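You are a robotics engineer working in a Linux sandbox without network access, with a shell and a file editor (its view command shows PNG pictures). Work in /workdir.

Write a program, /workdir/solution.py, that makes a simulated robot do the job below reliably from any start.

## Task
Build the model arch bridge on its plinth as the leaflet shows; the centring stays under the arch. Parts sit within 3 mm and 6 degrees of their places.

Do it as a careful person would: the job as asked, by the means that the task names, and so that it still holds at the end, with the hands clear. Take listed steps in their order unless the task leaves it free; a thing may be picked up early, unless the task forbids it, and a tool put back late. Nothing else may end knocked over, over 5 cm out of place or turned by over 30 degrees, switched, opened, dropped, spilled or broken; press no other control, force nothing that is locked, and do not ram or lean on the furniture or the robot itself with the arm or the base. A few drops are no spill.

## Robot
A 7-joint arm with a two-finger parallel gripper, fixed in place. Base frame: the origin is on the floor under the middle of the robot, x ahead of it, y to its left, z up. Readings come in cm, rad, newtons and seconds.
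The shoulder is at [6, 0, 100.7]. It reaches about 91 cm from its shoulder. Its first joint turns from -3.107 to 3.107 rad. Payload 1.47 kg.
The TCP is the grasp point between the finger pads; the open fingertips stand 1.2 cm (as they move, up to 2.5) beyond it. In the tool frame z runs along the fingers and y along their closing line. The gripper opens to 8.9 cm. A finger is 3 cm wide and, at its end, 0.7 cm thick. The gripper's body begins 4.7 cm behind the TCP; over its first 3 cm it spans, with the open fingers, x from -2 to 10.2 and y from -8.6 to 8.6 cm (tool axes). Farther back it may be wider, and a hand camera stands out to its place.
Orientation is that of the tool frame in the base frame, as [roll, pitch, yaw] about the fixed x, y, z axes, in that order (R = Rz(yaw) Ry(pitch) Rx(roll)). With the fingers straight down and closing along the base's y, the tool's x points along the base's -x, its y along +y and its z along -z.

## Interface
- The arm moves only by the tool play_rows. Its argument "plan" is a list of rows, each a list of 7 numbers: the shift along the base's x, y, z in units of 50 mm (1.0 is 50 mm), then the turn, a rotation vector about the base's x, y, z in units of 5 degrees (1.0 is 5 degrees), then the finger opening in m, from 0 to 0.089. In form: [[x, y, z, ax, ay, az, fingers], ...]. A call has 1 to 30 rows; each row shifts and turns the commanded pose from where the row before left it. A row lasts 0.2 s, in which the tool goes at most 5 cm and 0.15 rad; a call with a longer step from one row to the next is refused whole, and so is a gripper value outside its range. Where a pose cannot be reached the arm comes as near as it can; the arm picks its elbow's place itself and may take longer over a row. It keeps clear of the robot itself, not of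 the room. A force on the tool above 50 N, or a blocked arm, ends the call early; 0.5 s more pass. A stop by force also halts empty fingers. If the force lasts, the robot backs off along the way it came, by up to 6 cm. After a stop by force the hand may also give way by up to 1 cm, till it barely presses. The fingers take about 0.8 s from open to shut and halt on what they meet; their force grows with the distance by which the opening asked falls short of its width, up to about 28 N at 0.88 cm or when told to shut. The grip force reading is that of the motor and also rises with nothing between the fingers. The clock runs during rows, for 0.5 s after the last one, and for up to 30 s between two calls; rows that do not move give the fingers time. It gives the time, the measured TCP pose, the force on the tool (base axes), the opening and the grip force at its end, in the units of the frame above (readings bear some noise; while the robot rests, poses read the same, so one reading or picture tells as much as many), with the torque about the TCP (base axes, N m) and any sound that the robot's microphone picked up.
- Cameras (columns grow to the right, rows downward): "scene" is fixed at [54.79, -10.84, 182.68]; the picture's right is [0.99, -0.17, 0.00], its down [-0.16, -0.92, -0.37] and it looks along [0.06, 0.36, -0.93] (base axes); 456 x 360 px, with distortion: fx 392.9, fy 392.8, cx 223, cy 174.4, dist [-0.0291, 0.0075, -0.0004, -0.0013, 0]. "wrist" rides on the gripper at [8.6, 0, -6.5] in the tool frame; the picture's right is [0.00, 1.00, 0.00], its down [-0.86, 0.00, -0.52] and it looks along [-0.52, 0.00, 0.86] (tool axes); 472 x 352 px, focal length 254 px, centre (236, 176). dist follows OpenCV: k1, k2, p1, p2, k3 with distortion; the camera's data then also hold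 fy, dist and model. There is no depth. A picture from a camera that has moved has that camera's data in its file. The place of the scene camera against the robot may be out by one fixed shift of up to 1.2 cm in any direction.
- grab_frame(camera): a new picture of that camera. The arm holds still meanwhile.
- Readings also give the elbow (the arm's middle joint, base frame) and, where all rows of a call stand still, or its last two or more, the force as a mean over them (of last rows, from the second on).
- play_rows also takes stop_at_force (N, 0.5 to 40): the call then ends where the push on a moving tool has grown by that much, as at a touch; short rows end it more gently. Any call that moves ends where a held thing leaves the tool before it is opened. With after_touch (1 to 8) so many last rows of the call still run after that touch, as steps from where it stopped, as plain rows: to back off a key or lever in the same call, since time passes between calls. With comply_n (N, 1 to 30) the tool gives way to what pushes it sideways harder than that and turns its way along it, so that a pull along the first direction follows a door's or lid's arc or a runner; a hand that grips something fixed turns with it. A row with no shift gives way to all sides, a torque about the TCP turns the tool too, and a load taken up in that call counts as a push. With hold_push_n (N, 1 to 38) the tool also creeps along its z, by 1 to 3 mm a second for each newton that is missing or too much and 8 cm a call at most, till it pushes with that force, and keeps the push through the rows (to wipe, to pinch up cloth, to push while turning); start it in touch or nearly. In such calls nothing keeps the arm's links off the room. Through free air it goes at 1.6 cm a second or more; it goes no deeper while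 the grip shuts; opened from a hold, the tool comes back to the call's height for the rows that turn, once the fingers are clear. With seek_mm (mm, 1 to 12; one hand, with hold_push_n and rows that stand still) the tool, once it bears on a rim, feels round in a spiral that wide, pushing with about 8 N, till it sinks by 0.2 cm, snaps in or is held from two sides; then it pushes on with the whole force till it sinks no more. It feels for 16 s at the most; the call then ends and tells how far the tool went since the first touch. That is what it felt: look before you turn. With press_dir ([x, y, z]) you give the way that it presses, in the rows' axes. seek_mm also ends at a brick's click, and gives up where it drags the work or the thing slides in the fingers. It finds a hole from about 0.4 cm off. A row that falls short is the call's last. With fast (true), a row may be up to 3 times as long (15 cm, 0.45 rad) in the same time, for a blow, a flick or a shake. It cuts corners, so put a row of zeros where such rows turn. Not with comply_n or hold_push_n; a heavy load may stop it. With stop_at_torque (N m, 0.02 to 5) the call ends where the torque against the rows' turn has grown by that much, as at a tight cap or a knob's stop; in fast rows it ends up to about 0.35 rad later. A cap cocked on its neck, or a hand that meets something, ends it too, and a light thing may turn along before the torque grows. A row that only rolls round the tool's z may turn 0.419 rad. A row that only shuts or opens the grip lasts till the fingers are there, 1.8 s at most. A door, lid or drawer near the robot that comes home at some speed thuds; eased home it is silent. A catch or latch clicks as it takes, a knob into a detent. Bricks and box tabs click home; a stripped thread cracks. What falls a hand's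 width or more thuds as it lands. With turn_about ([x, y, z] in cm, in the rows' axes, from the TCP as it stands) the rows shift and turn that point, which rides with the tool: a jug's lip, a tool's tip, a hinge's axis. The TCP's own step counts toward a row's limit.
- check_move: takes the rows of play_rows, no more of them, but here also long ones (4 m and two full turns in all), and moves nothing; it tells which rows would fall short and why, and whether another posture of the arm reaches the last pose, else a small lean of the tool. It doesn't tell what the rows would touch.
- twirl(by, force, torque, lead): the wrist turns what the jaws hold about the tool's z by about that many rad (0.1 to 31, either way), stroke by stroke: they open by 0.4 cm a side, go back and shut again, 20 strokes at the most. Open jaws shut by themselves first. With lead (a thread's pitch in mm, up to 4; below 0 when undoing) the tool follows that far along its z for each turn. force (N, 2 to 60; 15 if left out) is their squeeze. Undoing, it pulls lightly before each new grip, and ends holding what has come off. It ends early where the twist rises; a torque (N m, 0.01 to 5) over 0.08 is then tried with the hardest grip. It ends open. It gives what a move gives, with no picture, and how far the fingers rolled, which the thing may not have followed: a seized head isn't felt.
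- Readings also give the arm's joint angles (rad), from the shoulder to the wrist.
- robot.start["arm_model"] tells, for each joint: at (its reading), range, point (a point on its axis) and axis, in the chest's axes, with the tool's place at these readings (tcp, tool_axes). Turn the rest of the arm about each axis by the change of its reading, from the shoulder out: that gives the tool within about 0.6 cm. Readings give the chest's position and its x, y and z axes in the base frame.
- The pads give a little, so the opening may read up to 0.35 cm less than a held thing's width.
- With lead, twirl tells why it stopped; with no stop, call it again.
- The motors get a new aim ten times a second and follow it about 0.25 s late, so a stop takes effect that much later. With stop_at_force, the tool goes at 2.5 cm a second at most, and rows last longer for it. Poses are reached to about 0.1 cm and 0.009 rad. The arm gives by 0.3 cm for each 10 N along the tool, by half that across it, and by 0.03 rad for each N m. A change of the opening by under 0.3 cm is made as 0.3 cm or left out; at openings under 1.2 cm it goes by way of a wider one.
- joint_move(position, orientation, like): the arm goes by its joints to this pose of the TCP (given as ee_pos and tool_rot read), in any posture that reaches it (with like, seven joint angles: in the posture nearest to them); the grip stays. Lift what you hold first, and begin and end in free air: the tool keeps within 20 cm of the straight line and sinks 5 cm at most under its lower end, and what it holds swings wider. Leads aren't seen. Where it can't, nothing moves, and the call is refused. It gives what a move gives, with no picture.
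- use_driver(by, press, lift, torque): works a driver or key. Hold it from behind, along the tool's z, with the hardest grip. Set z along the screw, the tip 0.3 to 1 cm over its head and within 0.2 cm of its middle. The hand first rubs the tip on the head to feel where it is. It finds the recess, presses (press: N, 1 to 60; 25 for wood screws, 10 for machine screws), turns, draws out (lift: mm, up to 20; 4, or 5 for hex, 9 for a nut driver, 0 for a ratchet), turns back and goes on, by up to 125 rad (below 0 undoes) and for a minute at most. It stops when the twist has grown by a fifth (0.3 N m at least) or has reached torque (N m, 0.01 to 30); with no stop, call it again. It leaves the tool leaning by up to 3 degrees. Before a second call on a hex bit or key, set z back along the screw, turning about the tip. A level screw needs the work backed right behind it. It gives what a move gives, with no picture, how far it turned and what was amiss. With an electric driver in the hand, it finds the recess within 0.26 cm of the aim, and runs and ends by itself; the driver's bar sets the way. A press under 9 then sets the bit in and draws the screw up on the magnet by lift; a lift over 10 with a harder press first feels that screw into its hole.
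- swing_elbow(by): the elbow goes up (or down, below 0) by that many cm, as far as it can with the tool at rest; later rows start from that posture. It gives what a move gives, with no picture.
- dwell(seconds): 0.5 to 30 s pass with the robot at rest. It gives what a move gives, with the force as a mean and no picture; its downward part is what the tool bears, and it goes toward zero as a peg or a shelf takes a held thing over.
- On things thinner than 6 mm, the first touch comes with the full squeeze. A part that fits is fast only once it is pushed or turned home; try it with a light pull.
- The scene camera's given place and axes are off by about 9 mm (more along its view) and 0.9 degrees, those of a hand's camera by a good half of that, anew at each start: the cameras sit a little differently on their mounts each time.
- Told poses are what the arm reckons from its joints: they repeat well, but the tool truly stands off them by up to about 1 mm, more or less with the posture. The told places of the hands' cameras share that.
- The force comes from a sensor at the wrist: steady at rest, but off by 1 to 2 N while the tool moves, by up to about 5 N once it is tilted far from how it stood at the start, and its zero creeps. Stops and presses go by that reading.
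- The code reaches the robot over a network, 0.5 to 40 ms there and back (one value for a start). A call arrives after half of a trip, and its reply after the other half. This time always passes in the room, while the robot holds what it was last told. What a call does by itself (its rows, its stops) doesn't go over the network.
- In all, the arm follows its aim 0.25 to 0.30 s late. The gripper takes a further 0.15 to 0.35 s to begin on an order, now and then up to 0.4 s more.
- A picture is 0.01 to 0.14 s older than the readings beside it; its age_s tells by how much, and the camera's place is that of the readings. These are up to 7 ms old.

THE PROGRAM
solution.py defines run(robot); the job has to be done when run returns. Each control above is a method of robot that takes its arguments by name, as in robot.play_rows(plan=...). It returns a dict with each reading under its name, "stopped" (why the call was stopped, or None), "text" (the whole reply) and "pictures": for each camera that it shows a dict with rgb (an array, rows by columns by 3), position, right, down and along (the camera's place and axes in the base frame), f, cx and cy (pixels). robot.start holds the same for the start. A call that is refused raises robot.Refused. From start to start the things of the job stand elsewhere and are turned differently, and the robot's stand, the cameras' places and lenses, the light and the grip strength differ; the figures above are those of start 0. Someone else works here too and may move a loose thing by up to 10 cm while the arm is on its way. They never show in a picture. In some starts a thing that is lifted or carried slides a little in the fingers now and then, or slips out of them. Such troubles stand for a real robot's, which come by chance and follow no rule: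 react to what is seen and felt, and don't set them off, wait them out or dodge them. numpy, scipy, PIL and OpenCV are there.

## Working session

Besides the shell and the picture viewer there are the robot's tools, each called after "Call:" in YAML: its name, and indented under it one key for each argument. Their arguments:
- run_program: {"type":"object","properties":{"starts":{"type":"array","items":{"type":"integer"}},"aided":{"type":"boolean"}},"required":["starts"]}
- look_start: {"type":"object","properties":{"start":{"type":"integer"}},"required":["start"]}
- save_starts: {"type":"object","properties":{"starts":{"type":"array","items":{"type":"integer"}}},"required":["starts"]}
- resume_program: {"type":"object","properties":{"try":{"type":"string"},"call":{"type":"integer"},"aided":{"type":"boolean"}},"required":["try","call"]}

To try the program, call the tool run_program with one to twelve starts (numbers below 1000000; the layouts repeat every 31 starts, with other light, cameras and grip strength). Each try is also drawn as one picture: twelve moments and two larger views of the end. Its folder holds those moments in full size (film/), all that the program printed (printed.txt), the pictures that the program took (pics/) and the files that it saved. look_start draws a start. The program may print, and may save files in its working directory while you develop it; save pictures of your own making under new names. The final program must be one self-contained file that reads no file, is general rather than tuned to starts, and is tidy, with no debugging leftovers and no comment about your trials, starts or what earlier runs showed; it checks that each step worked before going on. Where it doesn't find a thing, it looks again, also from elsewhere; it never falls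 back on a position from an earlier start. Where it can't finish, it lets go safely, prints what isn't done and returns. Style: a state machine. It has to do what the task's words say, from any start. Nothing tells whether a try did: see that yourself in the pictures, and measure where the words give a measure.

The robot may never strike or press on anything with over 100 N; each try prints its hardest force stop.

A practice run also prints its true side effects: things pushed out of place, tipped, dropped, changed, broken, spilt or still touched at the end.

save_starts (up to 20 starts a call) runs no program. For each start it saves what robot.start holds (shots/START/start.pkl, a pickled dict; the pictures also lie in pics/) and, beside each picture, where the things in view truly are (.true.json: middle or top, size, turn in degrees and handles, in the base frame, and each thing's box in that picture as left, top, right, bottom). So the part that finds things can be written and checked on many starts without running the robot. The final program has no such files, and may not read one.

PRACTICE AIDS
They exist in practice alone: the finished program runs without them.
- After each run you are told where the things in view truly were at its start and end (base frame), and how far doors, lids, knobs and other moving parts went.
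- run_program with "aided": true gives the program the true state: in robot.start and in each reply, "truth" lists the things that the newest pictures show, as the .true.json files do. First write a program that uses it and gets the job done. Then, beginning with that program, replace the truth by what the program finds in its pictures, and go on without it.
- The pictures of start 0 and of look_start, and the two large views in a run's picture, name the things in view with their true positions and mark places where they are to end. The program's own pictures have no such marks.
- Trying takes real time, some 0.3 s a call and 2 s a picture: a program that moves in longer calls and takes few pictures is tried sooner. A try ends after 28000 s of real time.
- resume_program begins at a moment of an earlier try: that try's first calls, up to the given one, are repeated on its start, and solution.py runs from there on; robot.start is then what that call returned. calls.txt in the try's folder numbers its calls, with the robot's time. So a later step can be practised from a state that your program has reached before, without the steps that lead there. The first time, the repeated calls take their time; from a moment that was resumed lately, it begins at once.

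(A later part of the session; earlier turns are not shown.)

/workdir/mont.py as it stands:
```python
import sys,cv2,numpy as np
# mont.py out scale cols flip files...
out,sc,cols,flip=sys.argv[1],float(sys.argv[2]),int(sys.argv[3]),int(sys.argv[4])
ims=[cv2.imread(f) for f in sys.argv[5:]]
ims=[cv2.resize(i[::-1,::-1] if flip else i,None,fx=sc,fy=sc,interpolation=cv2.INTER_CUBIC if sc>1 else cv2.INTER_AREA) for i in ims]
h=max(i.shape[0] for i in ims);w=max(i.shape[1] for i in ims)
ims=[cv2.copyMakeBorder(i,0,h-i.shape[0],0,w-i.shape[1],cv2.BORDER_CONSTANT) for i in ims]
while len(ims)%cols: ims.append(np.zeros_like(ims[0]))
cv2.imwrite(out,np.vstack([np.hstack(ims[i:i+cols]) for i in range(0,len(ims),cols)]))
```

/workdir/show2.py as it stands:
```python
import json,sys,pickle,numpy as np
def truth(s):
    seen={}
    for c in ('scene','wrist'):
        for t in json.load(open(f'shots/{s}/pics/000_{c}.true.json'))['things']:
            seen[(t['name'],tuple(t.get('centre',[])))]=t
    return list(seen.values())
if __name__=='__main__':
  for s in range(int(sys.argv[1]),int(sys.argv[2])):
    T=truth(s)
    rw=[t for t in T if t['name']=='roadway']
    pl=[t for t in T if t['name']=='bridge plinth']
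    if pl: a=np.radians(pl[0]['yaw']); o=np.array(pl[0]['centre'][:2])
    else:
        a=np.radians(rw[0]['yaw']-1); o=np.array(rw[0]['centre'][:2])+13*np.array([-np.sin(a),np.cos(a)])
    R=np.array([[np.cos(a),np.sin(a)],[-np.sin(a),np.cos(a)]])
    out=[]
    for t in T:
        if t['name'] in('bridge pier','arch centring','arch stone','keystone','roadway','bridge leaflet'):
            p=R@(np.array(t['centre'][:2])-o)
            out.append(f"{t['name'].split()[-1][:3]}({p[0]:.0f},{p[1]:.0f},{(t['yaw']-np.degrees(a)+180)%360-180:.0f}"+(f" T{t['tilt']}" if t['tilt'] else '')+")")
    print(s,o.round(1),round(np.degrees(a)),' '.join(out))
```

View /workdir/v/a.png

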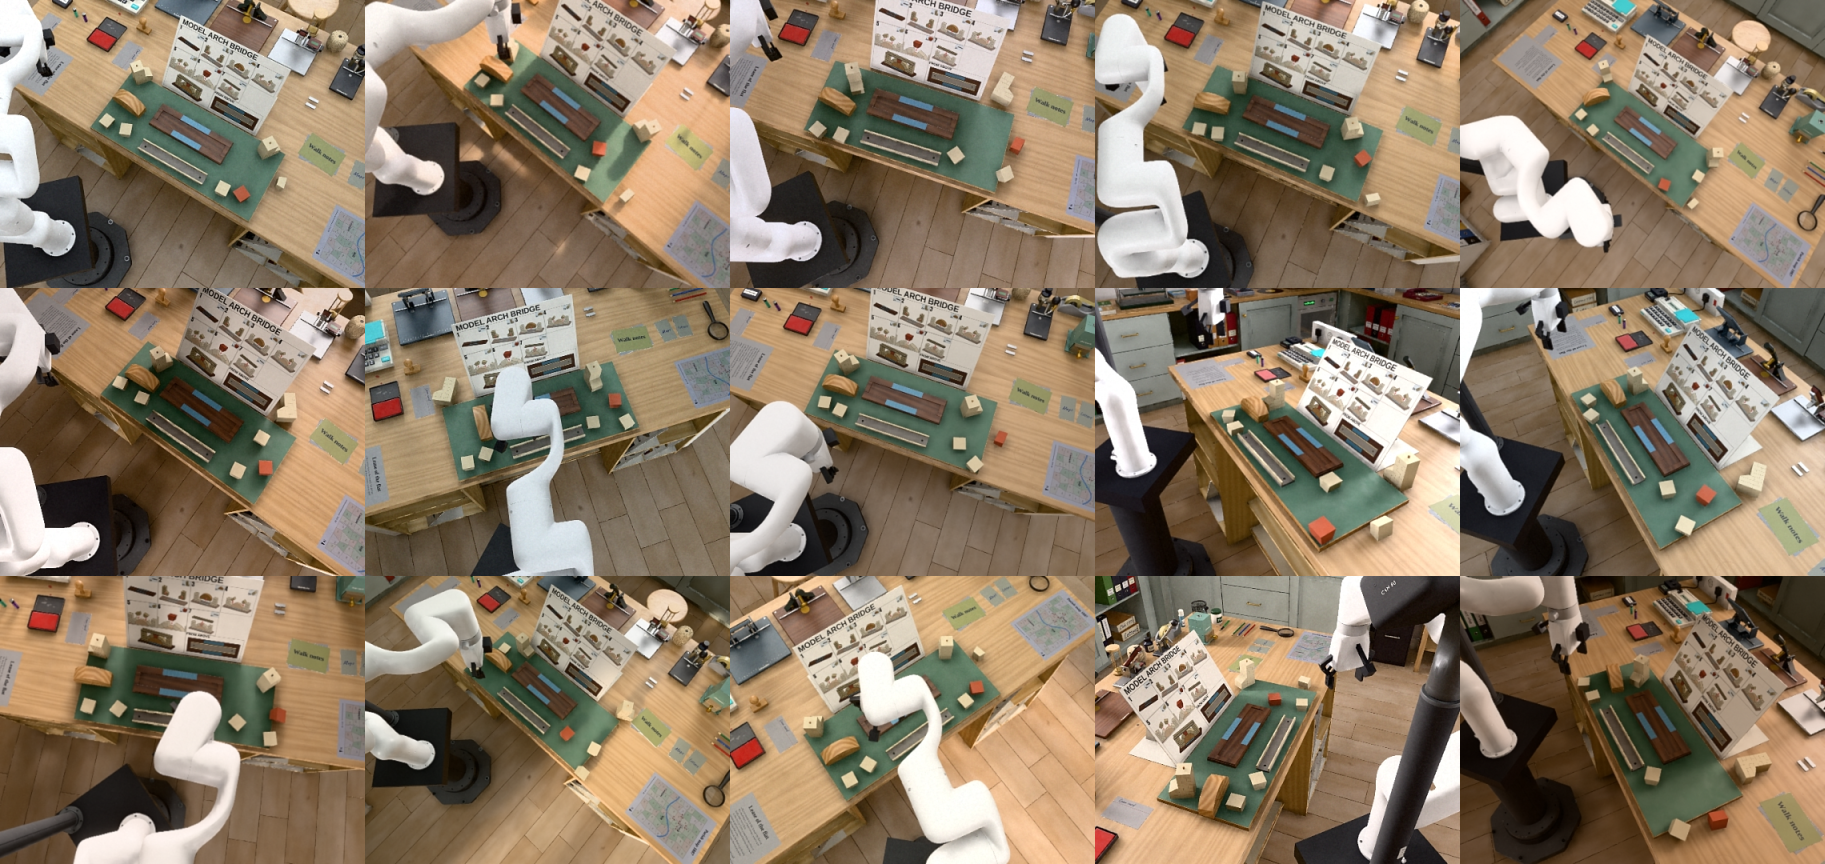

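```bash
mkdir -p /workdir/src && cd /workdir
python3 - <<'E'
import pickle,numpy as np
from scipy.spatial.transform import Rotation as Rot
np.set_printoptions(precision=3,suppress=True)
for s in (0,1,10):
    m=pickle.load(open(f'shots/{s}/start.pkl','rb'))['arm_model']
    P=np.array(m['point']);A=np.array(m['axis']);A/=np.linalg.norm(A,axis=1)[:,None];t=np.array(m['tcp']);ax=np.array(m['tool_axes'])
    for i in range(7):
        R=Rot.from_rotvec(-A[i]*m['at'][i]).as_matrix()
        P[i+1:]=(P[i+1:]-P[i])@R.T+P[i];A[i+1:]=A[i+1:]@R.T;t=R@(t-P[i])+P[i];ax=ax@R.T
    print(np.hstack([P,A]),t,ax)
E
```

```text
[[ 6.     0.     0.     0.     0.     1.   ]
 [ 6.     0.     0.    -0.     1.     0.   ]
 [ 6.004  0.003 29.299  0.     0.     1.   ]
 [11.253 -0.    29.302 -0.     1.    -0.   ]
 [ 3.506  0.004 63.554  0.     0.     1.   ]
 [ 3.506  0.004 63.554 -0.     1.    -0.   ]
 [-4.095  0.005 73.256  0.     0.     1.   ]] [-4.087  0.014 88.236] [[-1.  0.  0.]
 [-0. -1.  0.]
 [ 0.  0.  1.]]
[[ 6.     0.     0.     0.     0.     1.   ]
 [ 6.     0.     0.     0.     1.     0.   ]
 [ 5.998  0.002 29.302 -0.    -0.     1.   ]
 [11.247  0.001 29.295 -0.     1.     0.   ]
 [ 3.483  0.    63.541 -0.    -0.     1.   ]
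 [ 3.483  0.    63.541 -0.     1.    -0.   ]
 [-4.121  0.    73.241 -0.    -0.     1.   ]] [-4.124  0.004 88.221] [[-1. -0. -0.]
 [ 0. -1. -0.]
 [-0. -0.  1.]]
[[ 6.     0.     0.     0.     0.     1.   ]
 [ 6.     0.     0.     0.     1.     0.   ]
 [ 6.003  0.001 29.295  0.    -0.     1.   ]
 [11.25  -0.002 29.301  0.     1.    -0.   ]
 [ 3.507  0.004 63.549  0.     0.     1.   ]
 [ 3.507  0.004 63.549  0.     1.    -0.   ]
 [-4.096  0.008 73.243  0.     0.     1.   ]] [-4.09   0.009 88.223] [[-1.  0.  0.]
 [-0. -1.  0.]
 [ 0.  0.  1.]]
```

```bash
cd /workdir && cat > src/a_head.py <<'E'
"""Builds the model arch bridge on its plinth.

Lengths are in cm and angles in rad; a pose is a 4 x 4 matrix.  The "site" frame lies on the board under
the middle of the plinth, with x along the bridge, y towards the leaflet and z up.
"""
import cv2
import numpy as np
from scipy.spatial.transform import Rotation

DEG = np.pi / 180
X, Y, Z = np.eye(3)


# ---------------------------------------------------------------- poses

def turn(vector):
    """Rotation matrix of a rotation vector (or of a stack of them)."""
    return Rotation.from_rotvec(vector).as_matrix()


def turn_vector(matrix):
    return Rotation.from_matrix(matrix).as_rotvec()


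def pose(place=(0, 0, 0), rotation=np.eye(3)):
    out = np.eye(4)
    out[:3, :3], out[:3, 3] = rotation, place
    return out


def inverse(p):
    return pose(-p[:3, :3].T @ p[:3, 3], p[:3, :3].T)


def apply(p, points):
    return np.asarray(points) @ p[:3, :3].T + p[:3, 3]


def shifted(p, shift):
    return pose(p[:3, 3] + shift, p[:3, :3])


def nudged(p, step):
    """The pose shifted by step[:3] and turned about its own origin by step[3:]."""
    return pose(p[:3, 3] + step[:3], turn(step[3:]) @ p[:3, :3])


def difference(a, b):
    """The step that nudges pose a to pose b."""
    return np.r_[b[:3, 3] - a[:3, 3], turn_vector(b[:3, :3] @ a[:3, :3].T)]


def norm(v):
    return np.sqrt(np.sum(np.square(v), axis=-1))


def unit(v):
    return v / np.maximum(norm(v), 1e-12)[..., None]


def wrapped(angle):
    return (angle + np.pi) % (2 * np.pi) - np.pi


def hand_turn(yaw, tilt=0.0):
    """Tool axes with the camera on the side `yaw`; a positive tilt swings the fingers towards that side."""
    return turn(Z * yaw) @ turn(-Y * tilt) @ np.diag([1.0, -1.0, -1.0])

E
cat > src/b_kin.py <<'E'

# ---------------------------------------------------------------- the arm's kinematics

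def about_y(angle):
    c, s, out = np.cos(angle), np.sin(angle), np.zeros(np.shape(angle) + (3, 3))
    out[..., 0, 0], out[..., 0, 2], out[..., 1, 1], out[..., 2, 0], out[..., 2, 2] = c, s, 1, -s, c
    return out


def about_z(angle):
    c, s, out = np.cos(angle), np.sin(angle), np.zeros(np.shape(angle) + (3, 3))
    out[..., 0, 0], out[..., 0, 1], out[..., 1, 0], out[..., 1, 1], out[..., 2, 2] = c, -s, s, c, 1
    return out


class Kinematics:
    """Closed-form kinematics of the arm, whose joints turn about z, y, z, y, z, y, z when it stands upright."""

    def __init__(self, start):
        model = start["arm_model"]
        points = np.vstack([model["point"], model["tcp"]])
        axes = unit(np.array(model["axis"], float))
        for i, angle in enumerate(model["at"]):
            back = turn(-axes[i] * angle)
            points[i + 1:] = (points[i + 1:] - points[i]) @ back.T + points[i]
            axes[i + 1:] = axes[i + 1:] @ back.T
        points[:, 1] = 0
        self.shoulder = np.array(start["chest position"]) + points[1]
        self.upper, self.fore, self.hand = points[3] - points[1], points[5] - points[3], points[7] - points[5]
        self.low, self.high = np.array(model["range"]).T

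    def forward(self, q):
        """Tool poses, elbows and wrists for a stack of joint angles."""
        q = np.atleast_2d(q).T
        upper = about_z(q[0]) @ about_y(q[1]) @ about_z(q[2])
        fore = upper @ about_y(q[3])
        hand = fore @ about_z(q[4]) @ about_y(q[5])
        elbow = self.shoulder + upper @ self.upper
        wrist = elbow + fore @ self.fore
        tool = np.tile(np.eye(4), (q.shape[1], 1, 1))
        tool[:, :3, :3], tool[:, :3, 3] = hand @ about_z(q[6] + np.pi), wrist + hand @ self.hand
        return tool, elbow, wrist

    def postures(self, tools, steps=96):
        """All postures for a stack of tool poses: the index of the pose, the joint angles and their strain."""
        last = np.linspace(self.low[6] + 0.06, self.high[6] - 0.06, steps)
        hand = tools[:, None, :3, :3] @ about_z(-last - np.pi)
        reach = tools[:, None, :3, 3] - hand @ self.hand - self.shoulder
        a, b = norm(self.upper), norm(self.fore)
        which, k = np.nonzero((norm(reach) < a + b - 0.03) & (norm(reach) > 22))
        hand, reach, last = hand[which, k], reach[which, k], last[k]
        straight = np.arctan2(self.upper[0], self.upper[2]) - np.arctan2(self.fore[0], self.fore[2])
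        bend = straight + np.arccos((norm(reach) ** 2 - a * a - b * b) / (2 * a * b))
        line = unit(self.upper + about_y(bend) @ self.fore)
        across = np.cross(Y, line)
        roll_axis = about_y(bend)[:, :, 2]
        u = unit(reach)
        e1 = unit(np.cross(np.cross(Z, u), u))
        e2 = np.cross(u, e1)
        pitch_axis = hand[:, :, 1]
        c1, c2 = np.sum(e1 * pitch_axis, 1), np.sum(e2 * pitch_axis, 1)
        ratio = -np.sum(roll_axis * line, 1) * np.sum(u * pitch_axis, 1) / (
            np.sum(roll_axis * across, 1) * np.hypot(c1, c2) + 1e-12)
        ok = np.tile(np.flatnonzero(np.abs(ratio) < 1), 2)
        swivel = wrapped(np.arctan2(c2, c1)[ok] + np.repeat([1, -1], len(ok) // 2) * np.arccos(ratio[ok]))
        ok, swivel = ok[np.abs(swivel) < 1.75], swivel[np.abs(swivel) < 1.75]
        down = np.cos(swivel)[:, None] * e1[ok] + np.sin(swivel)[:, None] * e2[ok]
        own = np.stack([across[ok], np.broadcast_to(Y, (len(ok), 3)), line[ok]], 1)
        upper = np.stack([down, np.cross(u[ok], down), u[ok]], 2) @ own
        wrist = (upper @ about_y(bend[ok])).transpose(0, 2, 1) @ hand[ok]
        q = np.stack([np.arctan2(upper[:, 1, 2], upper[:, 0, 2]), np.arccos(np.clip(upper[:, 2, 2], -1, 1)),
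                      np.arctan2(upper[:, 2, 1], -upper[:, 2, 0]), bend[ok],
                      np.arctan2(-wrist[:, 0, 1], wrist[:, 1, 1]), np.arctan2(-wrist[:, 2, 0], wrist[:, 2, 2]),
                      last[ok]], 1)
        mirrored = q * [1, -1, 1, 1, 1, 1, 1] + [np.pi, 0, np.pi, 0, 0, 0, 0]
        mirrored[:, [0, 2]] = wrapped(mirrored[:, [0, 2]])
        q, which, swivel = np.vstack([q, mirrored]), np.tile(which[ok], 2), np.tile(swivel, 2)
        room = np.minimum(q - self.low, self.high - q)
        strain = (0.6 * swivel ** 2 + 0.12 * q[:, 4] ** 2 + 0.1 * q[:, 2] ** 2
                  + 6 * np.sum(np.maximum(0.5 - room, 0) ** 2, 1) + 6 * np.maximum(straight + 0.6 - q[:, 3], 0) ** 2)
        ok = room.min(1) > 0.05
        return which[ok], q[ok], strain[ok]

    def best(self, tools, near=None):
        """For each tool pose the least strained posture (close to `near`, if given); strain is inf if none."""
        tools = np.reshape(tools, (-1, 4, 4))
        angles, strains = np.zeros((len(tools), 7)), np.full(len(tools), np.inf)
        for first in range(0, len(tools), 500):
            which, q, strain = self.postures(tools[first:first + 500], 96 if len(tools) > 20 else 600)
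            rank = strain if near is None else strain + 0.08 * np.sum((q - near) ** 2, 1)
            order = np.argsort(-rank)
            angles[first + which[order]], strains[first + which[order]] = q[order], strain[order]
        return angles, strains

E
cat > t_kin.py <<'E'
import pickle,time
exec(open('src/a_head.py').read()+open('src/b_kin.py').read())
np.set_printoptions(precision=2,suppress=True)
st=pickle.load(open('shots/0/start.pkl','rb'))
k=Kinematics(st)
T,e,w=k.forward(st['joint angles']);print(T,e,st['ee_pos'])
q,s=k.best(T,np.array(st['joint angles']));print(q,s)
Ts=np.array([pose((6+d,0,84),hand_turn(y*DEG,t*DEG)) for d in (40,55,70,78,84,88) for y in (0,45,90,135,180) for t in (-60,-45,-30,0,30,45,60)])
t=time.time();q,s=k.best(Ts);print(time.time()-t)
print(s.reshape(6,5,7))
ok=np.isfinite(s);print(np.abs(k.forward(q[ok])[0]-Ts[ok]).max())
E
python3 t_kin.py
```

```text
[[[ -1.     0.     0.    23.22]
  [  0.     1.     0.    34.33]
  [ -0.     0.    -1.   108.79]
  [  0.     0.     0.     1.  ]]] [[  4.09  -3.73 130.19]] [23.23, 34.28, 108.72]
[[ 1.11 -0.32 -0.    2.02 -0.    1.44 -2.03]] [0.]
0.03057098388671875
[[[0.   0.   0.   0.08 0.25 1.08 2.71]
  [0.02 0.02 0.01 0.   0.13 0.36 0.3 ]
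  [0.1  0.08 0.07 0.06 0.07 0.09 0.1 ]
  [0.68 0.39 0.13 0.01 0.05 0.07 0.09]
  [2.71 1.08 0.25 0.49 0.55 0.57 0.58]]

 [[ inf  inf 0.   0.   0.   0.   0.  ]
  [ inf 0.04 0.01 0.   0.09 0.24 0.31]
  [0.1  0.07 0.04 0.   0.04 0.07 0.1 ]
  [0.3  0.24 0.09 0.   0.01 0.04  inf]
  [0.22 0.13 0.08 0.49 0.92  inf  inf]]

 [[ inf  inf  inf 0.07 0.   0.   0.  ]
  [ inf  inf  inf 0.06 0.04 0.14 0.28]
  [ inf 1.35 0.35 0.07 0.35 1.36  inf]
  [0.29 0.14 0.04 0.06  inf  inf  inf]
  [0.13 0.05 0.18 1.22  inf  inf  inf]]

 [[ inf  inf  inf  inf 0.   0.   0.  ]
  [ inf  inf  inf  inf 0.07 0.09 0.21]
  [ inf  inf  inf  inf  inf  inf  inf]
  [0.22 0.1  0.07  inf  inf  inf  inf]
  [0.08 0.07 0.44  inf  inf  inf  inf]]

 [[ inf  inf  inf  inf  inf 0.   0.  ]
  [ inf  inf  inf  inf  inf  inf 0.91]
  [ inf  inf  inf  inf  inf  inf  inf]
  [0.91  inf  inf  inf  inf  inf  inf]
  [0.05 0.26  inf  inf  inf  inf  inf]]

 [[ inf  inf  inf  inf  inf  inf 0.3 ]
  [ inf  inf  inf  inf  inf  inf  inf]
  [ inf  inf  inf  inf  inf  inf  inf]
  [ inf  inf  inf  inf  inf  inf  inf]
  [0.66  inf  inf  inf  inf  inf  inf]]]
1.992361831071321e-11
```

```bash
cd /workdir && cat > exp1.py <<'E'
import pickle,time
CAM=pose((8.6,0,-6.5),np.array([[0,1,0],[-0.8556,0,-0.5178],[-0.5178,0,0.8556]]).T)
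def run(robot):
    np.set_printoptions(precision=3,suppress=True)
    kin=Kinematics(robot.start); st={'r':robot.start}; shots=[]
    def now():
        r=st['r']; return pose(r['ee_pos'],Rotation.from_euler('xyz',r['tool_rot']).as_matrix())
    def jm(T):
        q,s=kin.best(T,np.array(st['r']['joint angles']))
        if not np.isfinite(s[0]): print('no ik'); return False
        t0=st['r']['time_s'];t=time.time();q0=np.array(st['r']['joint angles'])
        try: st['r']=robot.joint_move(position=list(T[:3,3]),orientation=list(Rotation.from_matrix(T[:3,:3]).as_euler('xyz')),like=list(q[0]))
        except robot.Refused as e: print('refused',e); return False
        print('jm %.1f %.1f'%(st['r']['time_s']-t0,time.time()-t),'maxdq %.2f'%np.abs(q[0]-q0).max(),'qerr %.2f'%np.abs(np.array(st['r']['joint angles'])-q[0]).max(),difference(now(),T),st['r']['stopped'])
        return True
    def rows(T,g=0.089):
        d=difference(now(),T); n=int(max(norm(d[:3])/4,norm(d[3:])/0.12))+1
        st['r']=robot.play_rows(plan=[list(d[:3]/n/5)+list(d[3:]/n/5/DEG)+[g]]*n)
    def shot(tag):
        p=robot.grab_frame(camera='wrist')['pictures']['wrist']; shots.append(dict(tag=tag,pic=p,tool=now(),g=st['r']['grip_width']))
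    def view(tag,target,yaw,tilt,dist):
        R=hand_turn(yaw*DEG,tilt*DEG); C=R@CAM[:3,:3]
        T=pose(np.array(target)-dist*unit(C@[0,-0.1,1])-R@CAM[:3,3],R)
        up=max(0,102-T[2,3])
        if now()[2,3]<101: rows(shifted(now(),Z*(102-now()[2,3])))
        if T[2,3]<95.5 or not jm(shifted(T,Z*up)): print('skip',tag,yaw,tilt,T[2,3]);return
        rows(T)
        st['r']=robot.dwell(seconds=0.5); shot(tag)
    for yaw,tilt in((170,0),(135,-15),(90,0),(90,30),(-90,30),(-90,0),(-135,-10),(0,30)): view('plinth',(60,-0.5,83),yaw,tilt,27)
    for yaw,tilt in((170,-20),(90,0),(90,30),(-90,0),(0,30)): view('road',(48,-0.5,83),yaw,tilt,27)
    for yaw,tilt in((170,-25),(120,-10),(-120,-10),(-90,0)): view('pierA',(68.3,19.9,88),yaw,tilt,24)
    for yaw,tilt in((170,-25),(120,-10),(-120,-10),(90,0)): view('pierB',(68.4,-26.8,88),yaw,tilt,25)
    for yaw,tilt in((170,-15),(90,0),(-90,0),(0,0)): view('left',(53,24,84),yaw,tilt,25)
    for yaw,tilt in((170,-15),(90,0),(-90,0),(0,0)): view('right',(57,-28,84),yaw,tilt,25)
    view('fing',(50,-50,84),170,0,35)
    for g in (0.075,0.06,0.05,0.044,0.038,0.027,0.015,0.0):
        st['r']=robot.play_rows(plan=[[0]*6+[g]]*6); print(g,st['r']['grip_width'],st['r']['grip_force']); shot('g')
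    pickle.dump(shots,open('shots.pkl','wb'))
E
cat src/a_head.py src/b_kin.py exp1.py > solution.py
```

```text
(no output)
```

Call:
run_program:
  starts: [1]

```text
start 1: the program ran to its end; ended at 165 s after 149 calls; force stops 0; side effects: none; picture: runs/005_start1/film.png
truly, at the start (base frame, cm): bridge pier middle [68.3, 19.9, 86.8], turned -90.0 degrees; bridge pier middle [68.4, -26.8, 86.8], turned -70.0 degrees; arch centring middle [58.0, 25.1, 84.7], turned -101.0 degrees; arch stone middle [45.5, 28.0, 82.9], turned -17.0 degrees; arch stone middle [50.2, 17.3, 82.9], turned -12.0 degrees; arch stone middle [55.8, -33.9, 82.9], turned 0.0 degrees; arch stone middle [62.1, -35.9, 82.3], turned 178.0 degrees; keystone middle [57.5, -21.2, 83.1], turned -74.0 degrees; roadway middle [48.0, -0.5, 82.4], turned -89.0 degrees; model board middle [58.0, -0.5, 80.7], turned -90.0 degrees; bridge plinth middle [61.0, -0.5, 82.3], turned -90.0 degrees
truly, at the end (base frame, cm): bridge pier middle [68.3, 19.9, 86.8], turned -90.0 degrees; bridge pier middle [68.4, -26.8, 86.8], turned -70.0 degrees; arch centring middle [58.0, 25.1, 84.7], turned -101.0 degrees; arch stone middle [45.5, 28.0, 82.9], turned -17.0 degrees; arch stone middle [50.2, 17.3, 82.9], turned -12.0 degrees; arch stone middle [55.8, -33.9, 82.9], turned 0.0 degrees; arch stone middle [62.1, -35.9, 82.3], turned 178.0 degrees; keystone middle [57.5, -21.2, 83.1], turned -74.0 degrees; roadway middle [48.0, -0.5, 82.4], turned -89.0 degrees; map sheet middle [55.0, -73.0, 80.0], its own corners [[65.5, -58.1, 80.0], [44.5, -58.1, 80.0], [44.5, -87.8, 80.0], [65.5, -87.8, 80.0]], 100% lying open
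jm 1.7 2.4 maxdq 0.84 qerr 0.04 [ 0.004 -0.037  0.     0.001 -0.005  0.001] None
jm 1.7 2.6 maxdq 0.78 qerr 0.06 [ 0.002  0.028  0.07  -0.002 -0.001  0.003] None
jm 1.5 2.2 maxdq 0.63 qerr 0.03 [-0.04   0.022  0.04  -0.    -0.004  0.002] None
jm 1.5 2.2 maxdq 0.64 qerr 0.02 [ 0.03  -0.05   0.04  -0.001 -0.001 -0.001] None
jm 5.2 6.1 maxdq 3.95 qerr 0.01 [-0.01  -0.01  -0.01  -0.006 -0.003 -0.004] None
jm 1.3 1.7 maxdq 0.47 qerr 0.00 [ 0.03  -0.032 -0.03   0.002  0.001 -0.004] None
jm 1.5 2.0 maxdq 0.65 qerr 0.26 [-0.002  0.058 -0.04  -0.003 -0.001  0.001] None
jm 3.1 4.2 maxdq 2.06 qerr 0.00 [ 0.02   0.01   0.02   0.     0.    -0.004] None
jm 3.7 4.6 maxdq 2.67 qerr 0.01 [ 0.042  0.063  0.    -0.003  0.002 -0.003] None
jm 1.9 3.0 maxdq 1.10 qerr 0.05 [-0.04   0.002  0.04   0.002 -0.002  0.003] None
jm 1.4 2.0 maxdq 0.62 qerr 0.14 [-0.01   0.    -0.04   0.002 -0.003  0.   ] None
jm 4.7 6.1 maxdq 3.57 qerr 0.02 [-0.01  -0.032  0.02  -0.001  0.001  0.   ] None
jm 2.3 3.4 maxdq 1.42 qerr 0.00 [ 0.02   0.     0.     0.003 -0.002 -0.002] None
jm 3.4 4.2 maxdq 2.37 qerr 0.01 [ 0.011 -0.046  0.    -0.006 -0.002 -0.   ] None
jm 1.8 2.4 maxdq 0.94 qerr 0.01 [ 0.005 -0.021  0.028 -0.001 -0.001  0.003] None
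jm 5.1 7.0 maxdq 3.88 qerr 0.02 [ 0.005 -0.019 -0.052 -0.003 -0.002  0.001] None
jm 1.4 2.0 maxdq 0.53 qerr 0.01 [-0.01  -0.041  0.037 -0.002 -0.002 -0.004] None
jm 2.0 2.8 maxdq 1.09 qerr 0.03 [ 0.061 -0.002 -0.01  -0.001 -0.001  0.002] None
jm 6.3 8.2 maxdq 5.03 qerr 0.05 [ 0.055 -0.018  0.042 -0.    -0.001 -0.004] None
no ik
skip pierB -120 -10 103.45228487405822
no ik
skip pierB 90 0 104.07002308218732
jm 1.7 2.3 maxdq 0.87 qerr 0.07 [ 0.107 -0.107  0.03   0.001  0.005  0.   ] None
jm 2.1 3.1 maxdq 1.26 qerr 0.04 [ 0.02   0.021 -0.05  -0.002 -0.002  0.002] None
jm 4.2 5.9 maxdq 3.04 qerr 0.04 [-0.01  -0.021 -0.01   0.002  0.001  0.   ] None
jm 2.4 3.2 maxdq 1.53 qerr 0.01 [ 0.041 -0.05   0.03  -0.002 -0.002  0.002] None
jm 3.3 5.3 maxdq 2.23 qerr 0.20 [ 0.047  0.043 -0.02   0.001  0.001  0.004] None
jm 6.0 9.0 maxdq 4.72 qerr 0.06 [-0.03   0.001  0.03   0.004  0.002  0.002] None
jm 4.1 5.0 maxdq 3.04 qerr 0.06 [-0.01  -0.021  0.02  -0.002  0.004  0.   ] None
jm 2.4 3.1 maxdq 1.46 qerr 0.01 [ 0.001  0.06  -0.03  -0.     0.002 -0.002] None
jm 3.9 5.8 maxdq 2.86 qerr 0.04 [-0.004  0.05  -0.012 -0.001 -0.002  0.001] None
0.075 7.48 0.0
0.06 6.0 0.1
0.05 5.0 0.0
0.044 4.4 0.0
0.038 3.81 0.1
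0.027 2.69 0.1
0.015 1.48 0.0
0.0 0.0 22.3
```

```bash
cd /workdir && mkdir -p data && cp runs/005_start1/shots.pkl data/geo1.pkl && cp runs/004_start1/shots.pkl data/geo0.pkl && python3 - <<'E'
import pickle,cv2,numpy as np
S=pickle.load(open('data/geo1.pkl','rb'))
ims=[]
for i,s in enumerate(S):
    im=np.ascontiguousarray(s['pic']['rgb'][::-1,::-1,::-1]); cv2.putText(im,f"{i} {s['tag']}",(5,345),0,0.8,(0,255,255),2); ims.append(cv2.resize(im,None,fx=0.6,fy=0.6,interpolation=cv2.INTER_AREA))
print(len(ims))
cv2.imwrite('v/a.png',np.vstack([np.hstack(ims[i:i+6]) for i in range(0,36,6)]))
E
```

```text
36
```

View /workdir/v/a.png

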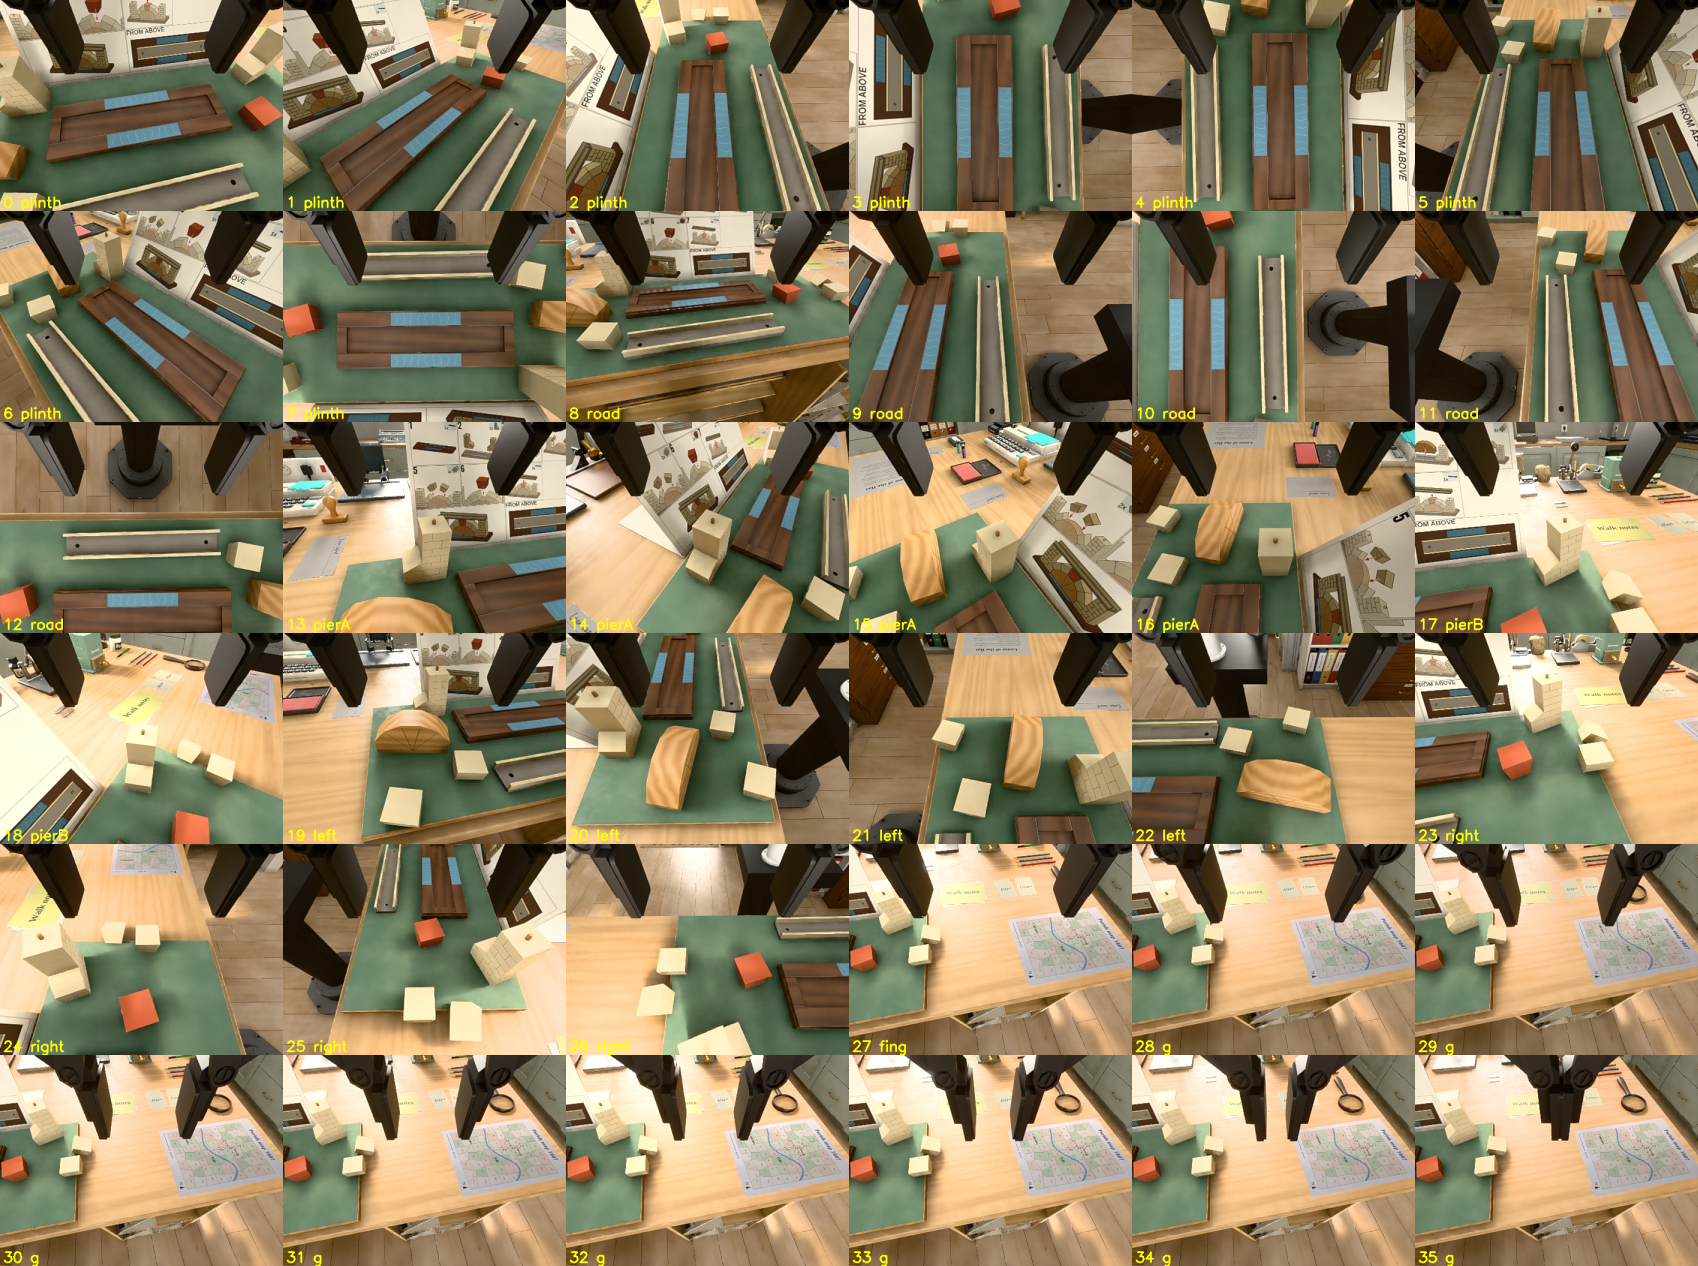

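```bash
cd /workdir && python3 - <<'E'
import pickle,cv2,numpy as np
S=pickle.load(open('data/geo1.pkl','rb'));S0=pickle.load(open('data/geo0.pkl','rb'))
def crop(im,x,y,w=100,h=70,k=6):
    im=im[::-1,::-1,::-1]
    c=im[y:y+h,x:x+w].astype(float); c=(255*(c/255)**0.7).astype('uint8')
    return cv2.resize(c,None,fx=k,fy=k,interpolation=cv2.INTER_CUBIC)
a=[crop(S[0]['pic']['rgb'],70,205),crop(S[8]['pic']['rgb'],90,115),crop(S[20]['pic']['rgb'],130,90),crop(S0[6]['pictures']['wrist']['rgb'],372,262),crop(S[16]['pic']['rgb'],190,165),crop(S[13]['pic']['rgb'],200,135),crop(S[31]['pic']['rgb'],130,80),crop(S[27]['pic']['rgb'],70,60),crop(S[11]['pic']['rgb'],200,280)]
cv2.imwrite('v/a.png',np.vstack([np.hstack(a[i:i+3]) for i in (0,3,6)]))
E
```

```text
(no output)
```

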